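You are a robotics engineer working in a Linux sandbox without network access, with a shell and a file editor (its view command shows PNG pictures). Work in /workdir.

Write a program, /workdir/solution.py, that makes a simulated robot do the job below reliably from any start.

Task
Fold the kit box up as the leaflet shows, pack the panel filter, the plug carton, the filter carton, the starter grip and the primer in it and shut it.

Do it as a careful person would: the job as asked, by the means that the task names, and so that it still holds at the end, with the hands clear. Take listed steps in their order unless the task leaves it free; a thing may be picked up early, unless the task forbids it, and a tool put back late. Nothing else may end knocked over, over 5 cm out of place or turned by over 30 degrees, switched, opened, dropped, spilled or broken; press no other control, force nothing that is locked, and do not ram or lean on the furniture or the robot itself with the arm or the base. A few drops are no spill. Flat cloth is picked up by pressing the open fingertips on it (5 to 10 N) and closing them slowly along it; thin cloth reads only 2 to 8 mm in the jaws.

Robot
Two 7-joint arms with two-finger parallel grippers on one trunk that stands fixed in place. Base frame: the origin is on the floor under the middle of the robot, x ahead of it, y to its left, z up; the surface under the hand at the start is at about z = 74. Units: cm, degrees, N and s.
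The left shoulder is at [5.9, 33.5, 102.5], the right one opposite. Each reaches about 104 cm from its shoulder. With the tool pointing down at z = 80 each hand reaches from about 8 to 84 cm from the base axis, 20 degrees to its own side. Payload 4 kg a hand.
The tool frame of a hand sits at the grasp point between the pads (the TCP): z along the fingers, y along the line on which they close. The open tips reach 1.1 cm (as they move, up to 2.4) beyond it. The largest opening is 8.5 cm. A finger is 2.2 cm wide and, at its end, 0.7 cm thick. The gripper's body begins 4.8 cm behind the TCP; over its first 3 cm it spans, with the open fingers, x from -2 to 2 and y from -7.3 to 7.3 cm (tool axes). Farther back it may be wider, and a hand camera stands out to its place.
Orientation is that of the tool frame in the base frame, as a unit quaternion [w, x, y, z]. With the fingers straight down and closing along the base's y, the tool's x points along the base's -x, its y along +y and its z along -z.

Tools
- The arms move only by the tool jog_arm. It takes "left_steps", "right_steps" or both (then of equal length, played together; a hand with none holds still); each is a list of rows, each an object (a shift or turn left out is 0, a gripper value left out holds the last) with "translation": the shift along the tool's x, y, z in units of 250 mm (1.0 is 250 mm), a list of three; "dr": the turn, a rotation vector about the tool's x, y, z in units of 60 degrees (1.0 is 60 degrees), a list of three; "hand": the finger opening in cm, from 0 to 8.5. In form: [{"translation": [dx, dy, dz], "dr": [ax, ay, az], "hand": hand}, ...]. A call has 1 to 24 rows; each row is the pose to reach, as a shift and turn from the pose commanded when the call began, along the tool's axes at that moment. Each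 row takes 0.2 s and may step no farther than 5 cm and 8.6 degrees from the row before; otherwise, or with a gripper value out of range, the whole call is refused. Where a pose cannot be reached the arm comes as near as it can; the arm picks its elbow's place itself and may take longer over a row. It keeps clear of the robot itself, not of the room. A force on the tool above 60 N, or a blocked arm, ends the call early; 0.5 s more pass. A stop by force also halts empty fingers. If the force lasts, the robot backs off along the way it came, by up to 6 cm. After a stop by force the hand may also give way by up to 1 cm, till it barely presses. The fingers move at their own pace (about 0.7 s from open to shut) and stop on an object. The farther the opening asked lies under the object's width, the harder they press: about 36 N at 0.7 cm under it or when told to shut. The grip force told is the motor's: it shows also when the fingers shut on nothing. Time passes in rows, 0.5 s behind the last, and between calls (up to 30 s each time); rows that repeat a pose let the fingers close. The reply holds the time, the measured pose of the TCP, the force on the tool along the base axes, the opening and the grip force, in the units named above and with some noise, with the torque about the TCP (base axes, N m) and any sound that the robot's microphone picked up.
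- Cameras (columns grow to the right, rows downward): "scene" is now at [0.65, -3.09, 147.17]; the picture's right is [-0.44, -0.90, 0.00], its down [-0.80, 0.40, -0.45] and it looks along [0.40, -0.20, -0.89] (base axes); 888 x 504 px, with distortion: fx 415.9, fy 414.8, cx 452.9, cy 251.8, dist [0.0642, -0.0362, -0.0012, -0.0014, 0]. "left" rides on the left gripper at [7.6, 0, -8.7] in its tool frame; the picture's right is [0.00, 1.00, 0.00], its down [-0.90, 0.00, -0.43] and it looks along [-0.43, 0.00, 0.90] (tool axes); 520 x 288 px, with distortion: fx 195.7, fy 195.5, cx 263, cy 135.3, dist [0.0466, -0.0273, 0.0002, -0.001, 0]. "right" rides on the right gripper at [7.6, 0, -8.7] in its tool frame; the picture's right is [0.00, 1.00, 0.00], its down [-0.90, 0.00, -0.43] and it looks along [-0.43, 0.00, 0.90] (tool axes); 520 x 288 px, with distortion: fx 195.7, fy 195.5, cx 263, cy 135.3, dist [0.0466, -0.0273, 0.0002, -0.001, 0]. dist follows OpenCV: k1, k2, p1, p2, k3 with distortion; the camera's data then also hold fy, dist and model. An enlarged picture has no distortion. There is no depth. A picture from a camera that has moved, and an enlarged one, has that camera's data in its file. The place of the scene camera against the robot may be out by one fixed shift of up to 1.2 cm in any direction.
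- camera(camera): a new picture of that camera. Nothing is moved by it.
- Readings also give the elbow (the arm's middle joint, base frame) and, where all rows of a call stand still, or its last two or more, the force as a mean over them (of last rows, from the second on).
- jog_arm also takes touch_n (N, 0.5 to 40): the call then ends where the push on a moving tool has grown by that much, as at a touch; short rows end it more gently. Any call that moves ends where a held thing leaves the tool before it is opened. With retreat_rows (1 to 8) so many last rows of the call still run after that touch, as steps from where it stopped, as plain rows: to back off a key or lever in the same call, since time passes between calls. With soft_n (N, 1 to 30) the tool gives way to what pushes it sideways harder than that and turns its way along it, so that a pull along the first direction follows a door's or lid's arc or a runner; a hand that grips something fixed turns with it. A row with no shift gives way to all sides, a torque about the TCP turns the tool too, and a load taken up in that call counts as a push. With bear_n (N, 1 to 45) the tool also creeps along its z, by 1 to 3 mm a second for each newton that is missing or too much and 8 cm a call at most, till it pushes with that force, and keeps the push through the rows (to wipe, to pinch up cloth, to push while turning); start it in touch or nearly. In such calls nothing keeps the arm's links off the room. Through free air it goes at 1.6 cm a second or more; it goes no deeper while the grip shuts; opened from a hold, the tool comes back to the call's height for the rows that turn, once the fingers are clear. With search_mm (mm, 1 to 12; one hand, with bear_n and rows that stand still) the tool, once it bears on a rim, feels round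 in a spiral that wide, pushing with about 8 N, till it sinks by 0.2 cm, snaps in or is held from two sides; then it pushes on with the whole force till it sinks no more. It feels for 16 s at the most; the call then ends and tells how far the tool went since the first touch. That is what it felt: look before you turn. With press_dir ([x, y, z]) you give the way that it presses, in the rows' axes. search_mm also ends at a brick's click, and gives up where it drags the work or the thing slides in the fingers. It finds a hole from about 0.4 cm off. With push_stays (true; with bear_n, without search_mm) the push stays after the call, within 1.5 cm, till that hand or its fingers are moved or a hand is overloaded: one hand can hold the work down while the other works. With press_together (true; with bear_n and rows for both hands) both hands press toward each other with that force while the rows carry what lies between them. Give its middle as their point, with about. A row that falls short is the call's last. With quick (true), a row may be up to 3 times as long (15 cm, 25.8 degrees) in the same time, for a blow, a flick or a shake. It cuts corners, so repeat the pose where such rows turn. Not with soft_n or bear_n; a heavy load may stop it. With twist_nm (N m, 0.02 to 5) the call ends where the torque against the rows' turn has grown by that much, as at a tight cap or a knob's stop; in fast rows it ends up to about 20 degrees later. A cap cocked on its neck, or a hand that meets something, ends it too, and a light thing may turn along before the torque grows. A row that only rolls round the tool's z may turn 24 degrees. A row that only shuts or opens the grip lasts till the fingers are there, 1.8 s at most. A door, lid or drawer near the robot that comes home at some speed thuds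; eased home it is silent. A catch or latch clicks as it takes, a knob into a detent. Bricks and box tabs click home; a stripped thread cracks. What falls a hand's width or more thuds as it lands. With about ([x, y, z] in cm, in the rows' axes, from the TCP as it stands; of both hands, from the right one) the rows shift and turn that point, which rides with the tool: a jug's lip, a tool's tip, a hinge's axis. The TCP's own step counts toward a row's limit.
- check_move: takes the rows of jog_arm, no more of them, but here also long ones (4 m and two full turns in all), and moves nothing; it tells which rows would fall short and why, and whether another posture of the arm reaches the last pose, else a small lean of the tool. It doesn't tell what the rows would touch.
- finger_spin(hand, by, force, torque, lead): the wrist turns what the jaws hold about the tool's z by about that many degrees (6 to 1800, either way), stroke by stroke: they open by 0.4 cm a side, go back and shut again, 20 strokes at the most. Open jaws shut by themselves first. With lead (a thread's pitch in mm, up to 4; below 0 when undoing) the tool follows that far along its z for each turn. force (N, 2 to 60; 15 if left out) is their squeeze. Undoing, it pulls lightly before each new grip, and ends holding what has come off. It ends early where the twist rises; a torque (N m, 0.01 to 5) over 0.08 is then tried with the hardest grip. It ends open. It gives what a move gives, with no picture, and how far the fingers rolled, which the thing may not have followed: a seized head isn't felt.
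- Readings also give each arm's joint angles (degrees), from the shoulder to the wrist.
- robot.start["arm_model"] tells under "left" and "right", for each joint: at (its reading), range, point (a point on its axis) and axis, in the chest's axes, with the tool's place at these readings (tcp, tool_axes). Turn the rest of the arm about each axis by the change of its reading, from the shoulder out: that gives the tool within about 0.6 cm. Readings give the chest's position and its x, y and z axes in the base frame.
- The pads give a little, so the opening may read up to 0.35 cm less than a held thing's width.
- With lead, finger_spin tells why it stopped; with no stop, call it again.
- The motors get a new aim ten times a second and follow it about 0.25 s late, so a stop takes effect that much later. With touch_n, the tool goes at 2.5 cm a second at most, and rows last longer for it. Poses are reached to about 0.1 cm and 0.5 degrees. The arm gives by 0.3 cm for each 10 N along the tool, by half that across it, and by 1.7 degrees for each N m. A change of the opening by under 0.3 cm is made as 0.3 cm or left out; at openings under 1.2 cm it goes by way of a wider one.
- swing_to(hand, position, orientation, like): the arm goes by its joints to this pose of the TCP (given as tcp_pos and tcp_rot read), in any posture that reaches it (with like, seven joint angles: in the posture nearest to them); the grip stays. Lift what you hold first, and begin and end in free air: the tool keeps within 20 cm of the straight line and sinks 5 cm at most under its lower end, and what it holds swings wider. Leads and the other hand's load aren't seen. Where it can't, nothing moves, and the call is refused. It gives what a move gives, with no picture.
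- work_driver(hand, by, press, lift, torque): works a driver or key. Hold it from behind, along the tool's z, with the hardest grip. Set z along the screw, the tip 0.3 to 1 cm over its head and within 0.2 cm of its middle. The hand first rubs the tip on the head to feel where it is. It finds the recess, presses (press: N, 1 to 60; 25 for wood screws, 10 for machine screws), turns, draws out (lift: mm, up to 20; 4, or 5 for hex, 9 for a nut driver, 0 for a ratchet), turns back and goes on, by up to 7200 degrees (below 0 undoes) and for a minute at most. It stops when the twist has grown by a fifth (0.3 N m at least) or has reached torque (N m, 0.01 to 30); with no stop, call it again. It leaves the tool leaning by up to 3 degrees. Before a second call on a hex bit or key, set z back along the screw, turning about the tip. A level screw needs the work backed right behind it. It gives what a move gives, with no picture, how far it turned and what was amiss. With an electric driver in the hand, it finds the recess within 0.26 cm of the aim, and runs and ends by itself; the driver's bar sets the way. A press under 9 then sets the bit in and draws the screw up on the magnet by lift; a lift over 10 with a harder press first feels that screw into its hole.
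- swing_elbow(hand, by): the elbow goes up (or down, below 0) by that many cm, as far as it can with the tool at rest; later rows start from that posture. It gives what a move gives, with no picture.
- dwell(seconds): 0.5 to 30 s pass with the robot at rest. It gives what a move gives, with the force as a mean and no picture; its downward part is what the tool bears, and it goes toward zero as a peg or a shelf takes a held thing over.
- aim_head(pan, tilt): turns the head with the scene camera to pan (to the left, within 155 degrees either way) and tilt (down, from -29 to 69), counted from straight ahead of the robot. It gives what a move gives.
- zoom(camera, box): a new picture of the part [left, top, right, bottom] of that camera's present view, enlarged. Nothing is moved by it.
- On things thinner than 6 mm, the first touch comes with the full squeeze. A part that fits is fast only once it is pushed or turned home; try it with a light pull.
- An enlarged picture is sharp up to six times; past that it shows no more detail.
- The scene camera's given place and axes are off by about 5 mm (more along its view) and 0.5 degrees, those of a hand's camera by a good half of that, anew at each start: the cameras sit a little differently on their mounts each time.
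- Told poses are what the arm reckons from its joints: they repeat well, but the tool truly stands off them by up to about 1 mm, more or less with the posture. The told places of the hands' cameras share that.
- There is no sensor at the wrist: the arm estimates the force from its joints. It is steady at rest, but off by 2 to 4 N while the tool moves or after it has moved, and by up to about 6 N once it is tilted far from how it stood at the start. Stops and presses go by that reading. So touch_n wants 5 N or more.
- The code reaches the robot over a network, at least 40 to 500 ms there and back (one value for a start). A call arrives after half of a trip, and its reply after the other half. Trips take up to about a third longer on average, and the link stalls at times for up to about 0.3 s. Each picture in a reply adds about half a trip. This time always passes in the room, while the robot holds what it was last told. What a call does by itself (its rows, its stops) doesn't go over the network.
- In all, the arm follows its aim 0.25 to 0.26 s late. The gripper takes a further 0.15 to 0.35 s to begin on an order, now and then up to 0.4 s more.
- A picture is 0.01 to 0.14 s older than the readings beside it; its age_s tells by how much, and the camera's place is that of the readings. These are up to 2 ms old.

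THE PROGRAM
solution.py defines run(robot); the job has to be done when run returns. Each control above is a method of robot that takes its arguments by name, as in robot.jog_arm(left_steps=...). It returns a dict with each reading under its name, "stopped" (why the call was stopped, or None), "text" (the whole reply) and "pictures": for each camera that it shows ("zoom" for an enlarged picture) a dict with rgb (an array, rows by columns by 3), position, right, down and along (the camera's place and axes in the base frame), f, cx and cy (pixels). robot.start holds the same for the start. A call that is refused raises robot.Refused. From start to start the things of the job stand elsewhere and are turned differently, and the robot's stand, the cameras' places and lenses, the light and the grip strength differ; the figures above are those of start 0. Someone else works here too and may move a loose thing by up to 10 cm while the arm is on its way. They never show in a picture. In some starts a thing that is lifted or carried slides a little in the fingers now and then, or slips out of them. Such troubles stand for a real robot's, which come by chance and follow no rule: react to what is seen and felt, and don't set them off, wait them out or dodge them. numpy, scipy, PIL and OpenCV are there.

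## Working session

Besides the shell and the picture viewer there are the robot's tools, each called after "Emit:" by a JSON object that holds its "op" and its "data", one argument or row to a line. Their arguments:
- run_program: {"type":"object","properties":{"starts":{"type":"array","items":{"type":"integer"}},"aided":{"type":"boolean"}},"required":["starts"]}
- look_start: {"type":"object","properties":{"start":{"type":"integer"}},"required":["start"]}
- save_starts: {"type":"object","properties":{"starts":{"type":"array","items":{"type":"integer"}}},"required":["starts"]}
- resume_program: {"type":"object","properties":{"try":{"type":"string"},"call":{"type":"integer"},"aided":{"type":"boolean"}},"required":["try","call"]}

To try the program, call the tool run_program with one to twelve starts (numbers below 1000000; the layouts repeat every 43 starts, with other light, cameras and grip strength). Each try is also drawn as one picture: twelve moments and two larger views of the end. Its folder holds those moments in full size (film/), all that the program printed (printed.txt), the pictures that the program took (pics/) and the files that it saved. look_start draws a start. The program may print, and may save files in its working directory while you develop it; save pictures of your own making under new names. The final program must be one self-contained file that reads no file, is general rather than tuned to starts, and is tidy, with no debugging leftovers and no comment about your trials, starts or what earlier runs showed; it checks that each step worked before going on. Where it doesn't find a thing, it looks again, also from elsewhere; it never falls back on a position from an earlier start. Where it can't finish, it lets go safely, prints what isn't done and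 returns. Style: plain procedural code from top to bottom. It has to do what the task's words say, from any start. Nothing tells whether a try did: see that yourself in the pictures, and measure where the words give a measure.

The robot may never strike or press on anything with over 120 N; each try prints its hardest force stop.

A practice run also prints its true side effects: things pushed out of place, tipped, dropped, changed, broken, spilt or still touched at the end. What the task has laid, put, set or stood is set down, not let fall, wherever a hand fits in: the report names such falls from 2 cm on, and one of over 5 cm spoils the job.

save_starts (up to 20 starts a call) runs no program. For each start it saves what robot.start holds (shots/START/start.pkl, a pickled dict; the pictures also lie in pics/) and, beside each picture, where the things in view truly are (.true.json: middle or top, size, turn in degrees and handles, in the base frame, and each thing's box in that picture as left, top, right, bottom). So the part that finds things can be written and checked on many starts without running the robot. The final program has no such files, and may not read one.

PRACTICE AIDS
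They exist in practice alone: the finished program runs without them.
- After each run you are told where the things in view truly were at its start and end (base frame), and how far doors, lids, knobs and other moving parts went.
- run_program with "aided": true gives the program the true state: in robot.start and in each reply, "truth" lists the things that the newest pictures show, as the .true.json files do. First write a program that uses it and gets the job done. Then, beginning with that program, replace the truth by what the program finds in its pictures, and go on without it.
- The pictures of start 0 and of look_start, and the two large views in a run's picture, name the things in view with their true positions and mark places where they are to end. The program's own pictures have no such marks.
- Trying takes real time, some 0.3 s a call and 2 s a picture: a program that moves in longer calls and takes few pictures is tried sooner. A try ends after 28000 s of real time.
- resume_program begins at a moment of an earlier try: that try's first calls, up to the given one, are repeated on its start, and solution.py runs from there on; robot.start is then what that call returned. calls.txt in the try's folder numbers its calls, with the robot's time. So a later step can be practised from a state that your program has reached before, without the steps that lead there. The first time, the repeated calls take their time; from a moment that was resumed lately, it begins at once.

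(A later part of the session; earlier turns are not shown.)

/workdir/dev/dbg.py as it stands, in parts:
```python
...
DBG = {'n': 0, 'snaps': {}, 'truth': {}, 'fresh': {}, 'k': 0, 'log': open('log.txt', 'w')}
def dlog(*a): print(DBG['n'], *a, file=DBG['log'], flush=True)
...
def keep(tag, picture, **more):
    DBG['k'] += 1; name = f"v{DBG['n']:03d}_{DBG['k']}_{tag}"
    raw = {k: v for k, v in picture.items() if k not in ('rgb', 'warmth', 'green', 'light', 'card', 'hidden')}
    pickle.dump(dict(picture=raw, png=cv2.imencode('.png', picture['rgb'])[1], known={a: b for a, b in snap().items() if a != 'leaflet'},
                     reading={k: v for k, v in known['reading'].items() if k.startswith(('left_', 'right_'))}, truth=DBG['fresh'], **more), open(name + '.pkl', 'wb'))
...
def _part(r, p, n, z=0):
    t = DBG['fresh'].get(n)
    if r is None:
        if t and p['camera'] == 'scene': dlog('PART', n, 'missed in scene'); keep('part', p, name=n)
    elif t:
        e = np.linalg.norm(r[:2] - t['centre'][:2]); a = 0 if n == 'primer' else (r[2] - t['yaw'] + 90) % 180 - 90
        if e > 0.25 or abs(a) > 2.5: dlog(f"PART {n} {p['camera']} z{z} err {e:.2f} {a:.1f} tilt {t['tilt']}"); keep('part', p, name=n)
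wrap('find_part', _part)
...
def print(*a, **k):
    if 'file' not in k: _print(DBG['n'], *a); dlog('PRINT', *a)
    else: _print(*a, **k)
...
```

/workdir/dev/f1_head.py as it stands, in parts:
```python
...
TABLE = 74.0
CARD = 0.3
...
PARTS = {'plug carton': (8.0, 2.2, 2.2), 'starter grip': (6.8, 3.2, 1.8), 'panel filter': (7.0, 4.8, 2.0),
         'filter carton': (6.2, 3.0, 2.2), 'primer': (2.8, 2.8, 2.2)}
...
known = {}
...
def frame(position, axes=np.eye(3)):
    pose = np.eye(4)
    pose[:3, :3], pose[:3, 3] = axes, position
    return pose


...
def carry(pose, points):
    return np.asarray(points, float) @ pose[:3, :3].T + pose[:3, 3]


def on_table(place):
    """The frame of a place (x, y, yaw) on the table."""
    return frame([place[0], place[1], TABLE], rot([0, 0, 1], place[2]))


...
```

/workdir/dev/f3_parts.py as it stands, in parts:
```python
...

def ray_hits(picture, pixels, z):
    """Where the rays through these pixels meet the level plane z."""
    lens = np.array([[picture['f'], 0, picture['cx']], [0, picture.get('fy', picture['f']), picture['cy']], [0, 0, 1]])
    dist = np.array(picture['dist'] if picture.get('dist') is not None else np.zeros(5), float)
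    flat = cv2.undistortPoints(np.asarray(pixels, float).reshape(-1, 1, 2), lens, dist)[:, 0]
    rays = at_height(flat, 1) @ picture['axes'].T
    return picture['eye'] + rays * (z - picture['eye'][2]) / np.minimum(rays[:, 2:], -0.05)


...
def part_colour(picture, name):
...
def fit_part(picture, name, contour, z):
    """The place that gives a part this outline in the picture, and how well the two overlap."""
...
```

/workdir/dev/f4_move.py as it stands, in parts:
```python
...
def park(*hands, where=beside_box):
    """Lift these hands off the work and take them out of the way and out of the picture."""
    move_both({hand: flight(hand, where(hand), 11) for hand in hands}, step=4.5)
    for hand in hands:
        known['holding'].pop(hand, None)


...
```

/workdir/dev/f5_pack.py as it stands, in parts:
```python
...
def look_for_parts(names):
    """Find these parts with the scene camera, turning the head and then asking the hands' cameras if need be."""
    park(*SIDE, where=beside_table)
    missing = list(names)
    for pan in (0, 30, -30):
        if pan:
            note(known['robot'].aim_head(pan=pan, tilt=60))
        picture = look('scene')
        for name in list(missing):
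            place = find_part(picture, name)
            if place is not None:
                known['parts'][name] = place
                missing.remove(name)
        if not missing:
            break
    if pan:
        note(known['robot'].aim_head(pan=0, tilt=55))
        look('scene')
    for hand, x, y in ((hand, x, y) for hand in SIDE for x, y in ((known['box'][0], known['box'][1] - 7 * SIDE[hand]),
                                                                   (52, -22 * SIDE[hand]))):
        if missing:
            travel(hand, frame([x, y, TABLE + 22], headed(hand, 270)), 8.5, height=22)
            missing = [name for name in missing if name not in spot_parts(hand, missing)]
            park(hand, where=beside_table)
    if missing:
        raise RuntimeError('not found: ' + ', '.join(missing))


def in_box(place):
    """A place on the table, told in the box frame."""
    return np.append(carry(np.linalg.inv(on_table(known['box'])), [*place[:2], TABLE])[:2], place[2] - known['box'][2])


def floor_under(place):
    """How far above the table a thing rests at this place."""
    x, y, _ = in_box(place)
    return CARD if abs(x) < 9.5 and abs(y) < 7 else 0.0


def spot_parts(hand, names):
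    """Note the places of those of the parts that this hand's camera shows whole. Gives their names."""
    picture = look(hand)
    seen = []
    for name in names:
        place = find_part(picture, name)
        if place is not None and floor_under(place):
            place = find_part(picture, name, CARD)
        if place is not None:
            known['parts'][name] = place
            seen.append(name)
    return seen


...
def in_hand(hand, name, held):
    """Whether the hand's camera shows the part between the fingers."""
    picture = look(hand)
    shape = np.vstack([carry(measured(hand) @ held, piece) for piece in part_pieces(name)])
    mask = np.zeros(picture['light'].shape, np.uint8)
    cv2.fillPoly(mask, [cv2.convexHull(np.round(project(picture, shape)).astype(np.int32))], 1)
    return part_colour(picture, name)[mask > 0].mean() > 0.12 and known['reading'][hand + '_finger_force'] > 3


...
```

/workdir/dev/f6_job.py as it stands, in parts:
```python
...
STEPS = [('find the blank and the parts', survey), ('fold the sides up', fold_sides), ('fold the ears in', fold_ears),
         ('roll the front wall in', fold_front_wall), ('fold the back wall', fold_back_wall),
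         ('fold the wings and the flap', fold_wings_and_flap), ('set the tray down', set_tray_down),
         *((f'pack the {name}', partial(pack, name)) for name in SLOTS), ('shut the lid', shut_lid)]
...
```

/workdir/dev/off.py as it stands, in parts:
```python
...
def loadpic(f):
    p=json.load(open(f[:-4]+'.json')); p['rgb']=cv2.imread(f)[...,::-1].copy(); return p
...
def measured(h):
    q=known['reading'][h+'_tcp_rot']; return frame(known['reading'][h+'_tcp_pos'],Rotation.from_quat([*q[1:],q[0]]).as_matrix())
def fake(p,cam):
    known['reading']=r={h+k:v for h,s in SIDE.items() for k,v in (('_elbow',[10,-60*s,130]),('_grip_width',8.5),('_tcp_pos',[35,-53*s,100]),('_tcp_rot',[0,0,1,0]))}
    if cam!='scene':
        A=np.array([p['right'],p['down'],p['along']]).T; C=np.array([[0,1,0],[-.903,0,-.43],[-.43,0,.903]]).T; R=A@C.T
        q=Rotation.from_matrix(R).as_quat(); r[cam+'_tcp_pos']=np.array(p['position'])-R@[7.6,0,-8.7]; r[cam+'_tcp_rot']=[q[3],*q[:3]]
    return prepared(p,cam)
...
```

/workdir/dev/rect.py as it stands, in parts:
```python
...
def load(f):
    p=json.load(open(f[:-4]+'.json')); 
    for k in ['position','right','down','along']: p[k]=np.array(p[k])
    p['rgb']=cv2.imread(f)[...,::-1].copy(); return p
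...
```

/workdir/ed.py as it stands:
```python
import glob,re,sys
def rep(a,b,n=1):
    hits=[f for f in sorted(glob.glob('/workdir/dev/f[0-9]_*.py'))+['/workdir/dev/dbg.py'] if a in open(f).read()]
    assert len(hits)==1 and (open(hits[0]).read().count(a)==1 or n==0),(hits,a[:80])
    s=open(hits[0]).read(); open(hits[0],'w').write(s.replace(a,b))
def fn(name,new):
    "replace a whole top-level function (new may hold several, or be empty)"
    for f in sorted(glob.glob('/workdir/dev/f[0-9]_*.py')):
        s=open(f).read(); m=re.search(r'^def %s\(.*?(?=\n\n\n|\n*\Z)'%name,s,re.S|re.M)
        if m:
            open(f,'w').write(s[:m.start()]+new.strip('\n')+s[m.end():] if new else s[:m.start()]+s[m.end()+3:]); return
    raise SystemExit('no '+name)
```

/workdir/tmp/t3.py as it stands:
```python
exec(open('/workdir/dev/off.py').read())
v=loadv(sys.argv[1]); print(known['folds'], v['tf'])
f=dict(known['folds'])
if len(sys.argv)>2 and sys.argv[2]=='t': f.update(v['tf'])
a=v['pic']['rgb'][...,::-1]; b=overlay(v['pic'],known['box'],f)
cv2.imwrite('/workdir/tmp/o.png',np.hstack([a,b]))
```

Emit:
{"op": "resume_program", "data": {
  "try": "038_start6",
  "call": 140,
  "aided": true
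}}

```text
start 6: the program ran to its end; ended at 550 s after 133 calls; force stops 0; side effects: none; picture: runs/042_start6/film.png
truly, at the start (base frame, cm): kit box middle [52.3, 0.2, 74.1], turned -94.0 degrees; panel filter middle [47.8, 22.6, 75.0], turned 95.0 degrees; kit box inside top [52.5, 0.2, 74.3], turned -94.0 degrees; plug carton middle [40.5, 37.8, 75.1], turned 4.0 degrees; filter carton middle [60.1, -32.9, 75.1], turned 4.0 degrees; starter grip middle [47.1, -21.7, 74.9], turned -60.0 degrees; primer middle [54.0, 28.0, 75.1], turned 152.0 degrees; kit box right side middle [51.4, -11.9, 74.1], turned to 0.0 degrees (shut 90.0, open 0.0); kit box right front ear middle [41.7, -11.1, 74.1], turned to -0.0 degrees (shut 90.0, open 0.0); kit box left front ear middle [43.5, 13.0, 74.1], turned to -0.0 degrees (shut 90.0, open 0.0); kit box right back ear middle [61.0, -12.6, 74.1], turned to 0.0 degrees (shut 90.0, open 0.0); kit box left side middle [53.2, 12.3, 74.1], turned to 0.0 degrees (shut 90.0, open 0.0); kit box left back ear middle [62.7, 11.6, 74.1], turned to 0.0 degrees (shut 90.0, open 0.0); kit box right lid wing middle [70.5, -12.2, 74.1], turned to 0.0 degrees (shut 90.0, open 0.0); kit box front wall middle [42.7, 0.9, 74.1], turned to -0.0 degrees (shut 90.0, open 0.0); kit box back wall middle [61.9, -0.5, 74.1], turned to -0.0 degrees (shut 90.0, open 0.0)
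truly, at the end (base frame, cm): kit box middle [46.2, -2.2, 74.1], turned -95.0 degrees; panel filter middle [47.8, 22.6, 75.0], turned 95.0 degrees; kit box inside top [46.4, -2.2, 74.3], turned -95.0 degrees; plug carton middle [50.0, 1.0, 75.4], turned -95.0 degrees; filter carton middle [60.1, -32.9, 75.1], turned 4.0 degrees; starter grip middle [49.0, -7.0, 75.2], turned -95.0 degrees; primer middle [54.0, 28.0, 75.1], turned 152.0 degrees; kit box right side middle [45.5, -11.9, 76.6], turned to 88.6 degrees (shut 90.0, open 0.0)
truly, parts that move: kit box right side turns from 90 (shut) to 0 (open) degrees: 0 at the start, 0 to 88.9 on the way, 88.6 at the end; kit box right front ear turns from 90 (shut) to 0 (open) degrees: -0 at the start, -0 to 89.6 on the way, 89.6 at the end; kit box left front ear turns from 90 (shut) to 0 (open) degrees: -0 at the start, -0 to 90.6 on the way, 89.8 at the end; kit box right back ear turns from 90 (shut) to 0 (open) degrees: 0 at the start, 0 to 90.1 on the way, 83.3 at the end; kit box left side turns from 90 (shut) to 0 (open) degrees: 0 at the start, 0 to 88.9 on the way, 88.6 at the end; kit box left back ear turns from 90 (shut) to 0 (open) degrees: 0 at the start, 0 to 83.9 on the way, 83.3 at the end; kit box right lid wing turns from 90 (shut) to 0 (open) degrees: 0 at the start, 0 to 168.5 on the way, 89.4 at the end; kit box front wall turns from 90 (shut) to 0 (open) degrees: -0 at the start, -0 to 90.2 on the way, 89.5 at the end
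271 Trouble on the way to pack the starter grip: the starter grip does not lie in its place.
273 stopped by harness
273 end t=550
```

```bash
cd /workdir; ./lg 042 | grep -v 'HELD\|GRASP\|LOC\|fit 0.[78]'; n=$(grep 'STEP 12' runs/042*/log.txt | cut -d' ' -f1); [ -n "$n" ] && ./lg 042 $n
```

```text
140 === STEP 4 fold the back wall t=290
142 PART starter grip scene z0 err 0.24 -2.6 tilt 0
143 PLACE [52, -0, -95] -> [43, -2, -100] [] edge 33.25
149   TXT stopped in row 4 (left hand): the held thing left the tool; the commanded pose is now the measured one
154 PLACE [43.8, -1.8, -96.8] -> [43, -2, -100] [] edge 33.25
176 ANG back wall 36 true 36.2 scene:36
176 === STEP 5 fold the wings and the flap t=360
188 ANG left wing 90 true 90.8 scene:90 left:90
207 ANG right wing 90 true 89.5 scene:90 right:88
219 ANG flap 44 true 44.8 scene:34 right:44
220 === STEP 6 set the tray down t=455
226 ANG back wall 34 true None scene:34
228 PART starter grip scene z0 err 0.23 -2.6 tilt 0
229 PLACE [42.9, -1.6, -98.9] -> [46, -2, -95] [] edge 33.25
235   TXT stopped in row 4 (left hand): the held thing left the tool; the commanded pose is now the measured one
237 === STEP 7 pack the plug carton t=487
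254 PACKED plug carton True [-3.6, 3.6, 179.6]
254 === STEP 8 pack the starter grip t=516
256 PART starter grip right z0 err 0.17 -4.3 tilt 0
271 PRINT Trouble on the way to pack the starter grip: the starter grip does not lie in its place.
273 PRINT stopped by harness
273 PRINT end t=550
```

```bash
cd /workdir; ./lg 042 146 162;  ./lg 042 254; ls runs/042_start6/pics | tail -6
```

```text
146    . make_room/slide_box l[-0, -0.1, 3] F[-1, 1, 0] w5.97/0
147    . slide_box/lower l[-0.1, -0.1, 0.6] F[-1, 0, 0] w5.97/0
148    . make_room/slide_box l[3, -9, 0.3] F[-3, 5, 11] w6.12/3
149   TXT stopped in row 4 (left hand): the held thing left the tool; the commanded pose is now the measured one
149    . make_room/slide_box l[-0, -0.1, 0.9] F[-0, -1, -1] w5.97/0
150    . slide_box/park l[-24, -6.1, 16.1] F[-2, 0, 0] w5.97/0
151 LOC [43.8, -1.8, -96.7] err[0, -0, -0] yaw0.3 | ls=89 lfe=90 lbe=81 wt=79 iw=100 fw=90 rbe=81
152    . look_for_parts/park l[-48.2, -16.7, 24.2] F[-1, 0, -0] w5.97/0 r[47.1, -5.3, 23.6] F[-1, 2, -2] w0/33
154 LOC [43.8, -1.8, -96.8] err[-0, 0, -0] yaw0.2 | rs=89
154 PLACE [43.8, -1.8, -96.8] -> [43, -2, -100] [] edge 33.25
155    . slide_box/travel l[-0, -0, 9] F[-2, 1, 1] w5.97/0
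156 LOC [43.8, -1.8, -96.8] err[-0, -0, -0] yaw0.2 | wt=79 iw=100 fw=90 lfe=90 rs=89 ls=89 rbe=81 lbe=81
157    . make_room/slide_box l[-0.1, -0.1, 3] F[-1, 1, 0] w6/0
158    . slide_box/lower l[-0, -0, 0.7] F[-0, -0, 0] w5.97/0
159    . make_room/slide_box l[0.4, -0.7, 0.3] F[-3, 4, 12] w6.08/4
160    . make_room/slide_box l[-0, -0, 1] F[-1, -0, -1] w5.97/0
161    . slide_box/park l[-24.1, -6.1, 16.2] F[-2, 0, -1] w5.97/0
162 LOC [43.2, -2, -97.4] err[-0, -0, -0] yaw-0.4 | ls=89 lfe=90 lbe=81 wt=79 iw=100 fw=90 rbe=81
254    . pack/park l[-24, -6.1, 17] F[-0, -0, -0] w8.47/0
254 PACKED plug carton True [-3.6, 3.6, 179.6]
254 === STEP 8 pack the starter grip t=516
254 GRASP starter grip ('right', [46.9, -21.6, 77], 63, [0, 0, -1], 3.2, 5)
255    . pick/travel r[19.2, 2.2, 9.9] F[-1, -2, -2] w8.51/0
256 PART starter grip right z0 err 0.17 -4.3 tilt 0
256 GRASP starter grip ('right', [47.2, -21.6, 77], 64, [0, 0, -1], 3.2, 5)
257    . pick/travel r[19.2, 2.6, 9] F[-1, -1, -3] w5.05/0
258    . pack/pick r[19.2, 2.6, 3.6] F[-2, 1, -2] w5.05/0
259    . pick/lower r[19.2, 2.5, 1] F[-1, 0, -1] w5.05/0
260    . pick/grip r[19.2, 2.5, 0.7] F[-1, -0, -1] w3.19/20
261    . pack/pick r[19.2, 2.5, 3.7] F[-0, 0, -5] w3.19/20
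262 HELD starter grip True [-0, 0, 0.1] 0
263 LOC [46.2, -2.3, -94.7] err[0, -0.1, 0.1] yaw0.3 | rs=89 rbe=83 rfe=90 rw=89 bw=33 wt=79 iw=100 fw=90 ls=89
264    . put/carry_to r[4.4, 3.2, 6.8] F[-1, 0, -4] w3.19/20
265 HELD starter grip True [-0.1, 0, 0] 0
266    . pack/put r[4.4, 3.1, 4] F[-0, -1, -1] w3.19/20
267    . pack/put r[4.4, 3.1, 1] F[-0, 0, 0] w3.19/20
268    . put/grip r[4.4, 3.2, 1.1] F[-0, 1, -2] w3.91/0
269    . pack/put r[4.4, 3.1, 13.3] F[-1, 0, -1] w8.51/0
271    . pack/park r[24, -6, 17] F[-1, 0, -2] w8.51/0
271 PRINT Trouble on the way to pack the starter grip: the starter grip does not lie in its place.
272    . let_go/park l[-49.1, -17.3, 25] F[-1, 2, -0] w8.47/0
273    . let_go/park r[46.7, -9.5, 25.1] F[-1, -1, -2] w8.51/0
273 PRINT stopped by harness
273 PRINT end t=550
307_zoom.json
307_zoom.png
309_right.json
309_right.png
314_right.json
314_right.png
```

```bash
cd /workdir; python3 - <<'E'
import cv2,numpy as np
a=cv2.imread('runs/042_start6/pics/314_right.png'); b=cv2.imread('runs/042_start6/pics/309_right.png')
cv2.imwrite('tmp/o.png',cv2.resize(np.hstack([b,a]),None,fx=1.6,fy=1.6,interpolation=cv2.INTER_CUBIC))
E
```

```text
(no output)
```

View /workdir/tmp/o.png

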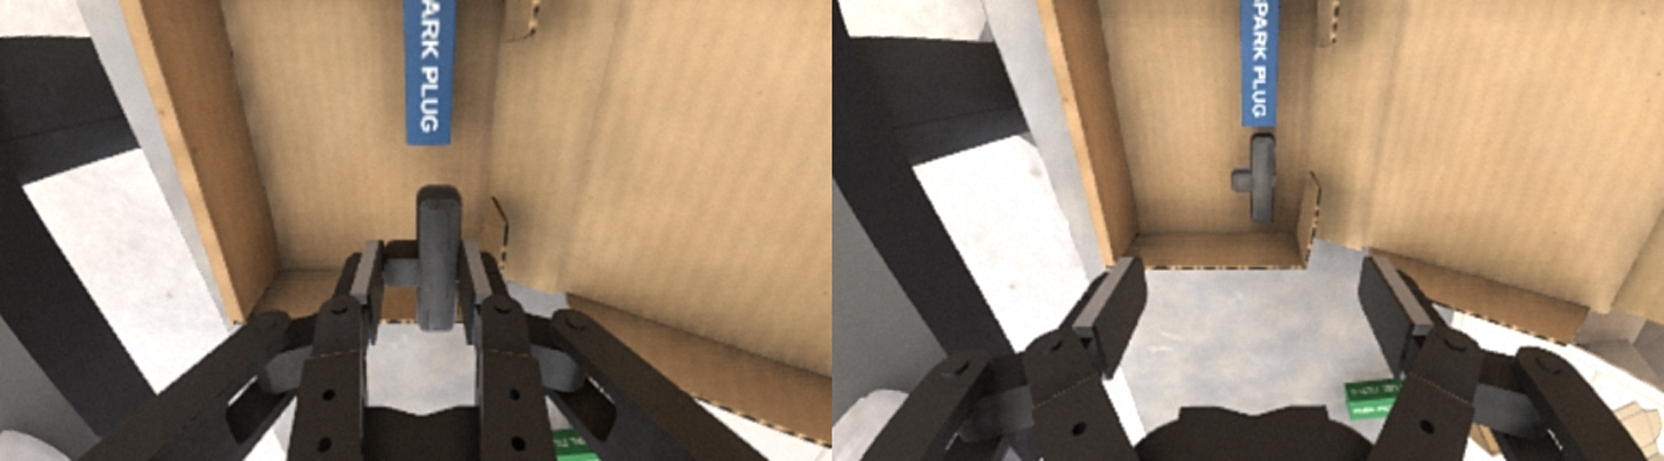

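```bash
cd /workdir; python3 - <<'E'
from ed import *
rep("if t and p['camera'] == 'scene': dlog('PART', n, 'missed in scene'); keep('part', p, name=n)","""if t and p['camera'] == 'scene': dlog('PART', n, 'missed in scene'); keep('part', p, name=n)
        elif t and np.linalg.norm(np.array(t['centre'][:2]) - measured(p['camera'])[:2, 3]) < 6: dlog('PART', n, 'missed under hand'); keep('part', p, name=n)""")
E
cat > tmp/t4.py <<'E'
exec(open('/workdir/dev/off.py').read())
st=pickle.load(open('/workdir/runs/042_start6/states.pkl','rb')); known.update(pickle.loads(st['snaps'][270]))
p=fake(loadpic('/workdir/runs/042_start6/pics/314_right.png'),'right')
np.set_printoptions(linewidth=200,precision=2,suppress=True)
for k in ('light','warmth','green'): print(k); print(p[k][84:142:6,248:280:3])
print(known['greys'])
E
python3 tmp/t4.py
```

```text
light
[[-0.03 -0.04 -0.09 -0.14 -0.18 -0.86 -1.35 -1.45 -1.43 -0.92 -0.33]
 [-0.02 -0.06 -0.16 -0.17 -0.28 -0.49 -0.36 -0.34 -0.45 -0.59 -0.34]
 [-0.05 -0.1  -0.18 -0.21 -0.31 -0.4  -0.33 -0.32 -0.51 -0.61 -0.36]
 [-0.12 -0.15 -0.22 -0.23 -0.33 -0.36 -0.29 -0.31 -0.56 -0.71 -0.42]
 [-0.16 -0.71 -0.63 -0.63 -0.63 -0.33 -0.24 -0.3  -0.5  -0.67 -0.58]
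 [-0.15 -0.41 -0.27 -0.32 -0.4  -0.43 -0.28 -0.33 -0.46 -0.48 -0.64]
 [-0.13 -0.22 -0.35 -0.36 -0.41 -0.4  -0.31 -0.38 -0.51 -0.83 -0.7 ]
 [-0.22 -0.26 -0.33 -0.35 -0.44 -0.54 -0.46 -0.48 -0.63 -0.97 -0.77]
 [-0.29 -0.38 -0.39 -0.43 -0.49 -0.59 -0.62 -0.65 -0.72 -0.96 -0.86]
 [-0.36 -0.39 -0.44 -0.45 -0.49 -0.67 -0.76 -0.82 -0.81 -1.07 -0.91]]
warmth
[[ 0.42  0.41  0.41  0.41  0.37  0.38  0.29  0.21  0.15  0.33  0.36]
 [ 0.41  0.41  0.42  0.41  0.35  0.07 -0.01 -0.02 -0.03  0.05  0.33]
 [ 0.42  0.42  0.42  0.42  0.34  0.04 -0.   -0.01 -0.02  0.07  0.33]
 [ 0.43  0.41  0.4   0.39  0.31  0.04 -0.   -0.01 -0.02  0.14  0.38]
 [ 0.39  0.18  0.01  0.01  0.01  0.01  0.02 -0.    0.03  0.1   0.38]
 [ 0.37  0.1   0.03  0.03  0.02  0.03  0.02  0.03  0.02  0.05  0.34]
 [ 0.42  0.36  0.3   0.26  0.23  0.07  0.02  0.04  0.03  0.18  0.38]
 [ 0.44  0.42  0.42  0.4   0.37  0.1   0.04  0.02  0.01  0.26  0.38]
 [ 0.42  0.43  0.41  0.42  0.36  0.1   0.05  0.02  0.02  0.25  0.44]
 [ 0.43  0.42  0.42  0.42  0.39  0.3   0.17  0.16  0.15  0.43  0.46]]
green
[[ 0.06  0.05  0.05  0.05  0.04  0.03  0.01  0.   -0.01  0.03  0.03]
 [ 0.05  0.05  0.04  0.03  0.04  0.02  0.01 -0.   -0.02 -0.01  0.02]
 [ 0.06  0.04  0.04  0.03  0.02  0.01  0.01 -0.01 -0.   -0.02  0.02]
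 [ 0.04  0.05  0.03  0.02  0.01  0.    0.01  0.   -0.02 -0.01  0.03]
 [ 0.04 -0.   -0.02  0.    0.   -0.   -0.    0.02 -0.01 -0.02  0.05]
 [ 0.04  0.01  0.   -0.   -0.    0.    0.01  0.   -0.   -0.02  0.02]
 [ 0.05  0.04  0.02  0.01  0.01  0.01  0.   -0.   -0.01 -0.01  0.03]
 [ 0.03  0.03  0.04  0.02  0.02  0.01  0.01 -0.01 -0.    0.    0.02]
 [ 0.03  0.02  0.03  0.04  0.02  0.02  0.02  0.   -0.02  0.    0.03]
 [ 0.05  0.04  0.03  0.04  0.02  0.01  0.    0.02  0.    0.02  0.04]]
{'scene': array([5.13, 5.04, 4.98], dtype=float32), 'left': array([5.03, 5.  , 4.99], dtype=float32), 'right': array([5.1 , 5.06, 5.02], dtype=float32)}
```

```bash
cd /workdir; python3 - <<'E'
from ed import *
fn('part_colour','''
def part_masks(picture, name):
    """Where the picture has a part's colour, judged more and less strictly."""
    warmth, green, light = picture['warmth'], picture['green'], picture['light']
    if name == 'starter grip':
        return [(light < dark) & (np.abs(warmth) < 0.22) & (np.abs(green) < 0.15) for dark in (-0.2, -0.42, -0.65, 0.2)]
    return [{'plug carton': (warmth < -0.4) & (green < 0.2),
             'filter carton': (green > 0.3) & (warmth < 0.3),
             'panel filter': (warmth > 0.62) & (green > -0.2 * warmth) & (green < 0),
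             'primer': (warmth > 0.5) & (green < -0.27 * warmth)}[name]]
''')
fn('find_part','''
def outlines(picture, name):
    """The outlines of the patches that have a part's colour and are in full view."""
    blind = cv2.dilate(picture['hidden'].astype(np.uint8), np.ones((3, 3)), borderValue=1)
    for mask in part_masks(picture, name):
        mask = (mask & ~picture['hidden']).astype(np.uint8)
        if name in ('starter grip', 'primer'):
            mask = cv2.morphologyEx(mask, cv2.MORPH_OPEN, np.ones((3, 3)))
        mask = cv2.morphologyEx(mask, cv2.MORPH_CLOSE, np.ones((13, 13) if name == 'panel filter' else (5, 5)))
        for contour in cv2.findContours(mask, cv2.RETR_LIST, cv2.CHAIN_APPROX_NONE)[0]:
            if len(contour) >= 16 and blind[contour[:, 0, 1], contour[:, 0, 0]].mean() < 0.05:
                yield contour[:, 0]


def find_part(picture, name):
    """The place (x, y, yaw) of a part that lies in full view on the table or in the box, or None."""
    length, width, height = PARTS[name]
    best = (None, 0.72)
    for contour in outlines(picture, name):
        spots = ray_hits(picture, contour, TABLE + height / 2)[:, :2]
        area = cv2.contourArea(cv2.convexHull(spots.astype(np.float32)))
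        x, y = spots.mean(0)
        if 0.3 < area / (length * width) < 3.5 and 15 < x < 100 and abs(y) < 70:
            best = max(best, fit_part(picture, name, contour, floor_under([x, y, 0])), key=lambda fit: fit[1])
    return best[0]
''')
rep("""        if place is not None and floor_under(place):
            place = find_part(picture, name, CARD)
""","")
rep("part_colour(picture, name)[mask > 0]","part_masks(picture, name)[0][mask > 0]")
fn('in_box',''); fn('floor_under','')
rep("def ray_hits(picture, pixels, z):",'''def in_box(place):
    """A place on the table, told in the box frame."""
    return np.append(carry(np.linalg.inv(on_table(known['box'])), [*place[:2], TABLE])[:2], place[2] - known['box'][2])


def floor_under(place):
    """How far above the table a thing rests at this place."""
    x, y, _ = in_box(place)
    return CARD if abs(x) < 9.5 and abs(y) < 7 else 0.0


def ray_hits(picture, pixels, z):''')
rep("""    t = DBG['fresh'].get(n)
    if r is None:""","""    t = DBG['fresh'].get(n)
    if DBG.get('lastpic') != DBG['n']: DBG['lastpic'] = DBG['n']; keep('parts', p)
    if r is None:""")
rep("; keep('part', p, name=n)","",0)
rep("{p['camera']} z{z} err","{p['camera']} err")
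E
./mk from=042_start6:269:9 tries=1 with=dev/c1.py 2>/dev/null; cat > dev/c1.py <<'E'
def custom():
    known['packed'].append('starter grip'); spot_parts('right',['starter grip']); dlog(in_box(known['parts']['starter grip'])); park('right')
    for i in range(9,13): dlog('=== STEP',i); STEPS[i][1]()
E
./mk from=042_start6:269:9 tries=1 with=dev/c1.py
```

```text
(no output)
```

Emit:
{"op": "resume_program", "data": {
  "try": "042_start6",
  "call": 269,
  "aided": true
}}

```text
start 6: the program crashed; ended at 704 s after 88 calls; force stops 0; side effects: none; picture: runs/043_start6/film.png
truly, at the start (base frame, cm): kit box middle [52.3, 0.2, 74.1], turned -94.0 degrees; panel filter middle [47.8, 22.6, 75.0], turned 95.0 degrees; kit box inside top [52.5, 0.2, 74.3], turned -94.0 degrees; plug carton middle [40.5, 37.8, 75.1], turned 4.0 degrees; filter carton middle [60.1, -32.9, 75.1], turned 4.0 degrees; starter grip middle [47.1, -21.7, 74.9], turned -60.0 degrees; primer middle [54.0, 28.0, 75.1], turned 152.0 degrees; kit box right side middle [51.4, -11.9, 74.1], turned to 0.0 degrees (shut 90.0, open 0.0); kit box right front ear middle [41.7, -11.1, 74.1], turned to -0.0 degrees (shut 90.0, open 0.0); kit box left front ear middle [43.5, 13.0, 74.1], turned to -0.0 degrees (shut 90.0, open 0.0); kit box right back ear middle [61.0, -12.6, 74.1], turned to 0.0 degrees (shut 90.0, open 0.0); kit box left side middle [53.2, 12.3, 74.1], turned to 0.0 degrees (shut 90.0, open 0.0); kit box left back ear middle [62.7, 11.6, 74.1], turned to 0.0 degrees (shut 90.0, open 0.0); kit box right lid wing middle [70.5, -12.2, 74.1], turned to 0.0 degrees (shut 90.0, open 0.0); kit box front wall middle [42.7, 0.9, 74.1], turned to -0.0 degrees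 (shut 90.0, open 0.0); kit box back wall middle [61.9, -0.5, 74.1], turned to -0.0 degrees (shut 90.0, open 0.0)
truly, at the end (base frame, cm): kit box middle [46.3, -2.4, 74.1], turned -96.0 degrees; panel filter middle [45.2, 2.2, 75.3], turned 174.0 degrees; kit box inside top [46.5, -2.4, 74.3], turned -96.0 degrees; plug carton middle [50.2, 0.7, 75.4], turned -96.0 degrees; filter carton middle [43.9, -7.5, 75.4], turned -6.0 degrees; starter grip middle [48.9, -7.3, 75.2], turned -96.0 degrees; primer middle [44.4, -3.3, 75.4], turned 54.0 degrees; kit box right side middle [45.3, -12.0, 76.6], turned to 89.5 degrees (shut 90.0, open 0.0); kit box right lid wing middle [45.8, -11.7, 77.0], turned to 88.8 degrees (shut 90.0, open 0.0); kit box left side middle [47.3, 7.2, 76.6], turned to 89.5 degrees (shut 90.0, open 0.0); kit box left lid wing middle [47.7, 6.7, 77.0], turned to 89.7 degrees (shut 90.0, open 0.0); kit box left front ear middle [40.2, 5.0, 76.6], turned to 89.6 degrees (shut 90.0, open 0.0); kit box right front ear middle [38.8, -8.4, 76.6], turned to 89.6 degrees (shut 90.0, open 0.0); kit box right back ear middle [52.4, -10.0, 76.6], turned to 89.7 degrees (shut 90.0, open 0.0); kit box left back ear middle [53.8, 3.7, 76.6], turned to 89.7 degrees (shut 90.0, open 0.0); kit box wall top middle [39.5, -1.7, 79.1], turned to 79.1 degrees (shut 90.0, open 0.0)
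truly, parts that move: kit box right side turns from 90 (shut) to 0 (open) degrees: 0 at the start, 0 to 89.5 on the way, 89.5 at the end; kit box right front ear turns from 90 (shut) to 0 (open) degrees: -0 at the start, -0 to 89.6 on the way, 89.6 at the end; kit box left front ear turns from 90 (shut) to 0 (open) degrees: -0 at the start, -0 to 90.8 on the way, 89.6 at the end; kit box right back ear turns from 90 (shut) to 0 (open) degrees: 0 at the start, 0 to 90.1 on the way, 89.7 at the end; kit box left side turns from 90 (shut) to 0 (open) degrees: 0 at the start, 0 to 89.5 on the way, 89.5 at the end; kit box left back ear turns from 90 (shut) to 0 (open) degrees: 0 at the start, 0 to 90 on the way, 89.7 at the end; kit box right lid wing turns from 90 (shut) to 0 (open) degrees: 0 at the start, 0 to 168.5 on the way, 88.8 at the end; kit box front wall turns from 90 (shut) to 0 (open) degrees: -0 at the start, -0 to 90.5 on the way, 89.5 at the end
357 end t=704
Traceback (most recent call last):
  File "solution.py", line 1529, in run
    if 'custom' in globals(): custom()
                              ~~~~~~^^
  File "solution.py", line 1537, in custom
    for i in range(9,13): dlog('=== STEP',i); STEPS[i][1]()
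                                              ~~~~~~~~~~~^^
  File "solution.py", line 1394, in shut_lid
    raise RuntimeError('the lid does not stay shut')
RuntimeError: the lid does not stay shut
```

```bash
cd /workdir; ./lg 043 | grep -v 'HELD\|GRASP\|LOC\|fit 0.[78]'; n=$(grep 'STEP 12' runs/043*/log.txt | cut -d' ' -f1); [ -n "$n" ] && ./lg 043 $n
```

```text
270 [  4.71985416   3.18628907 359.11009655]
271 === STEP 9
288 PACKED panel filter True [-4.5, -1.8, 270]
288 === STEP 10
304 PART filter carton right err 0.29 -0 tilt 0
305 PACKED filter carton True [5.4, -2, 270.6]
305 === STEP 11
322 PACKED primer True [1, -1.7, 96.6]
322 === STEP 12
357 ANG lid 80 true None scene:80
357 PRINT end t=704
322    . pack/park l[-24, -6.1, 17] F[-1, 0, -0] w8.51/0
322 PACKED primer True [1, -1.7, 96.6]
322 === STEP 12
323    . shut_lid/park l[-24, -6.1, 17] F[-1, 0, -0] w8.51/0 r[24, -6.1, 17] F[-1, -2, -2] w8.47/0
324 LOC [46.2, -2.3, -94.6] err[0, -0.1, 0.1] yaw0.4 | ls=89 rs=89 lbe=83 rbe=83 wt=79 iw=100 lw=91 rw=89 fw=90
325    . shut_lid/travel l[-6.4, -7, 10.1] F[-2, 0, -1] w0/34
326    . shut_lid/travel l[-6.4, -7, 10] F[-2, 0, -1] w0/34
327 LOC [46.2, -2.2, -94.6] err[0, -0, 0.1] yaw0.4 | wt=79 ls=89 iw=100 fw=90 lbe=83 bw=33 rs=89 rbe=83 lw=91
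328    . custom/shut_lid l[-6.4, -7, 6.8] F[-2, -0, -2] w0/34
329    . custom/shut_lid l[-6.5, -6.9, 6] F[-6, -1, 21] w0/32
330    . shut_lid/travel r[18, 21, 16.3] F[0, -1, -2] w0/34
331    . custom/shut_lid r[0.1, 24.3, 6.6] F[-1, 2, -1] w0/34
332    . custom/shut_lid r[0.1, 6.4, 16.2] F[-2, 3, -2] w0/34
333    . custom/shut_lid r[0, 1.3, 10.2] F[-2, -0, -0] w0/34
334    . custom/shut_lid l[-6.5, -7, 6.5] F[-2, -1, -1] w0/34
335    . custom/shut_lid l[-12.5, -9.7, 12.6] F[-2, -1, -1] w0/34
336    . custom/shut_lid r[0, 0.9, 9.7] F[0, 1, -0] w0/34
337 LOC [46.1, -2.3, -94.8] err[0, -0, 0.1] yaw0.2 | l=58 f=45 rw=89 wt=79 bw=90 lw=91 iw=100 rbe=90 fw=90
338    . shut_lid/travel l[-14, -9, 16] F[-1, -0, -1] w0/34
339    . custom/shut_lid l[-4, -7.6, 14.3] F[-2, 0, -0] w0/34
340    . custom/shut_lid l[-4, -7.8, 10.7] F[-1, -1, 1] w0/34
341    . custom/shut_lid r[-0, 9.4, 2.5] F[-2, -0, -1] w7.03/0
342    . custom/shut_lid r[-0.1, 8.3, 2.5] F[-2, 2, -2] w7.03/0
343    . custom/shut_lid l[-4, -7.5, 9.6] F[-1, -4, 3] w0/34
344    . custom/shut_lid l[-4, -7.2, 9] F[-0, -4, 3] w0/34
345    . custom/shut_lid l[-4, -6.9, 8.4] F[1, -5, 2] w0/32
346    . custom/shut_lid l[-4, -6.4, 8.3] F[-1, -5, 2] w0/31
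347    . custom/shut_lid l[-4, -6.6, 7.4] F[-1, -5, 1] w0/32
348    . custom/shut_lid l[-4, -6.9, 6.5] F[-1, -4, 1] w0/31
349    . custom/shut_lid l[-4, -7, 5.6] F[-0, -4, 1] w0/32
350    . custom/shut_lid l[-4, -7, 5.3] F[-3, -7, 17] w0/32
351    . custom/shut_lid r[2.9, 0.8, 9.1] F[0, 0, -3] w0/34
352    . custom/shut_lid r[2.9, 0.9, 6.8] F[-0, -0, -2] w0/34
353    . custom/shut_lid l[-4, -9, 5.9] F[-1, 0, -0] w0/34
354    . custom/shut_lid r[2.9, 0.6, 5.2] F[-0, -1, 1] w0/34
355    . custom/shut_lid r[3, 0.7, 7.6] F[-0, -0, -3] w0/33
356    . shut_lid/park l[-24.1, -6.1, 15.7] F[-0, -0, 0] w0/34 r[23.9, -6.1, 15.6] F[-0, 0, -4] w0/33
357 LOC [46.3, -2.5, -96.2] err[-0, -0.1, 0.1] yaw-0.2 | rs=90 rw=89 ls=90 lw=90 rfe=90 lfe=90 rbe=90 lbe=90 wt=79
357 ANG lid 80 true None scene:80
357 PRINT end t=704
```

```bash
cd /workdir; f=$(ls runs/043_start6/v357*ang.pkl); python3 tmp/t3.py $f; python3 - <<'E'
import pickle,glob
v=pickle.load(open(glob.glob('/workdir/runs/043_start6/v357*ang.pkl')[0],'rb')); print(list(v['truth']))
E
ls runs/043_start6/film
```

```text
{'right side': 89, 'right front ear': 90, 'right back ear': 90, 'left side': 89, 'left front ear': 90, 'left back ear': 90, 'front wall': 90, 'inner wall': 90, 'wall top': 90, 'back wall': 90, 'tipped': False, 'left wing': 90, 'right wing': 90, 'flap': 90, 'lid': 90} {'right side': 89.5, 'right wing': 88.8, 'left side': 89.5, 'left wing': 89.7, 'right front ear': 89.6, 'left front ear': 89.6, 'right back ear': 89.7, 'left back ear': 89.7, 'wall top': 79.1}
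['kit box', 'panel filter', 'kit box inside', 'plug carton', 'filter carton', 'starter grip', 'primer', 'kit box right side', 'kit box right lid wing', 'kit box left side', 'kit box left lid wing', 'kit box right front ear', 'kit box left front ear', 'kit box right back ear', 'kit box left back ear', 'kit box wall top']
00_287s.png
01_319s.png
02_337s.png
03_378s.png
04_400s.png
05_447s.png
06_472s.png
07_524s.png
08_553s.png
09_613s.png
10_647s.png
11_704s.png
```

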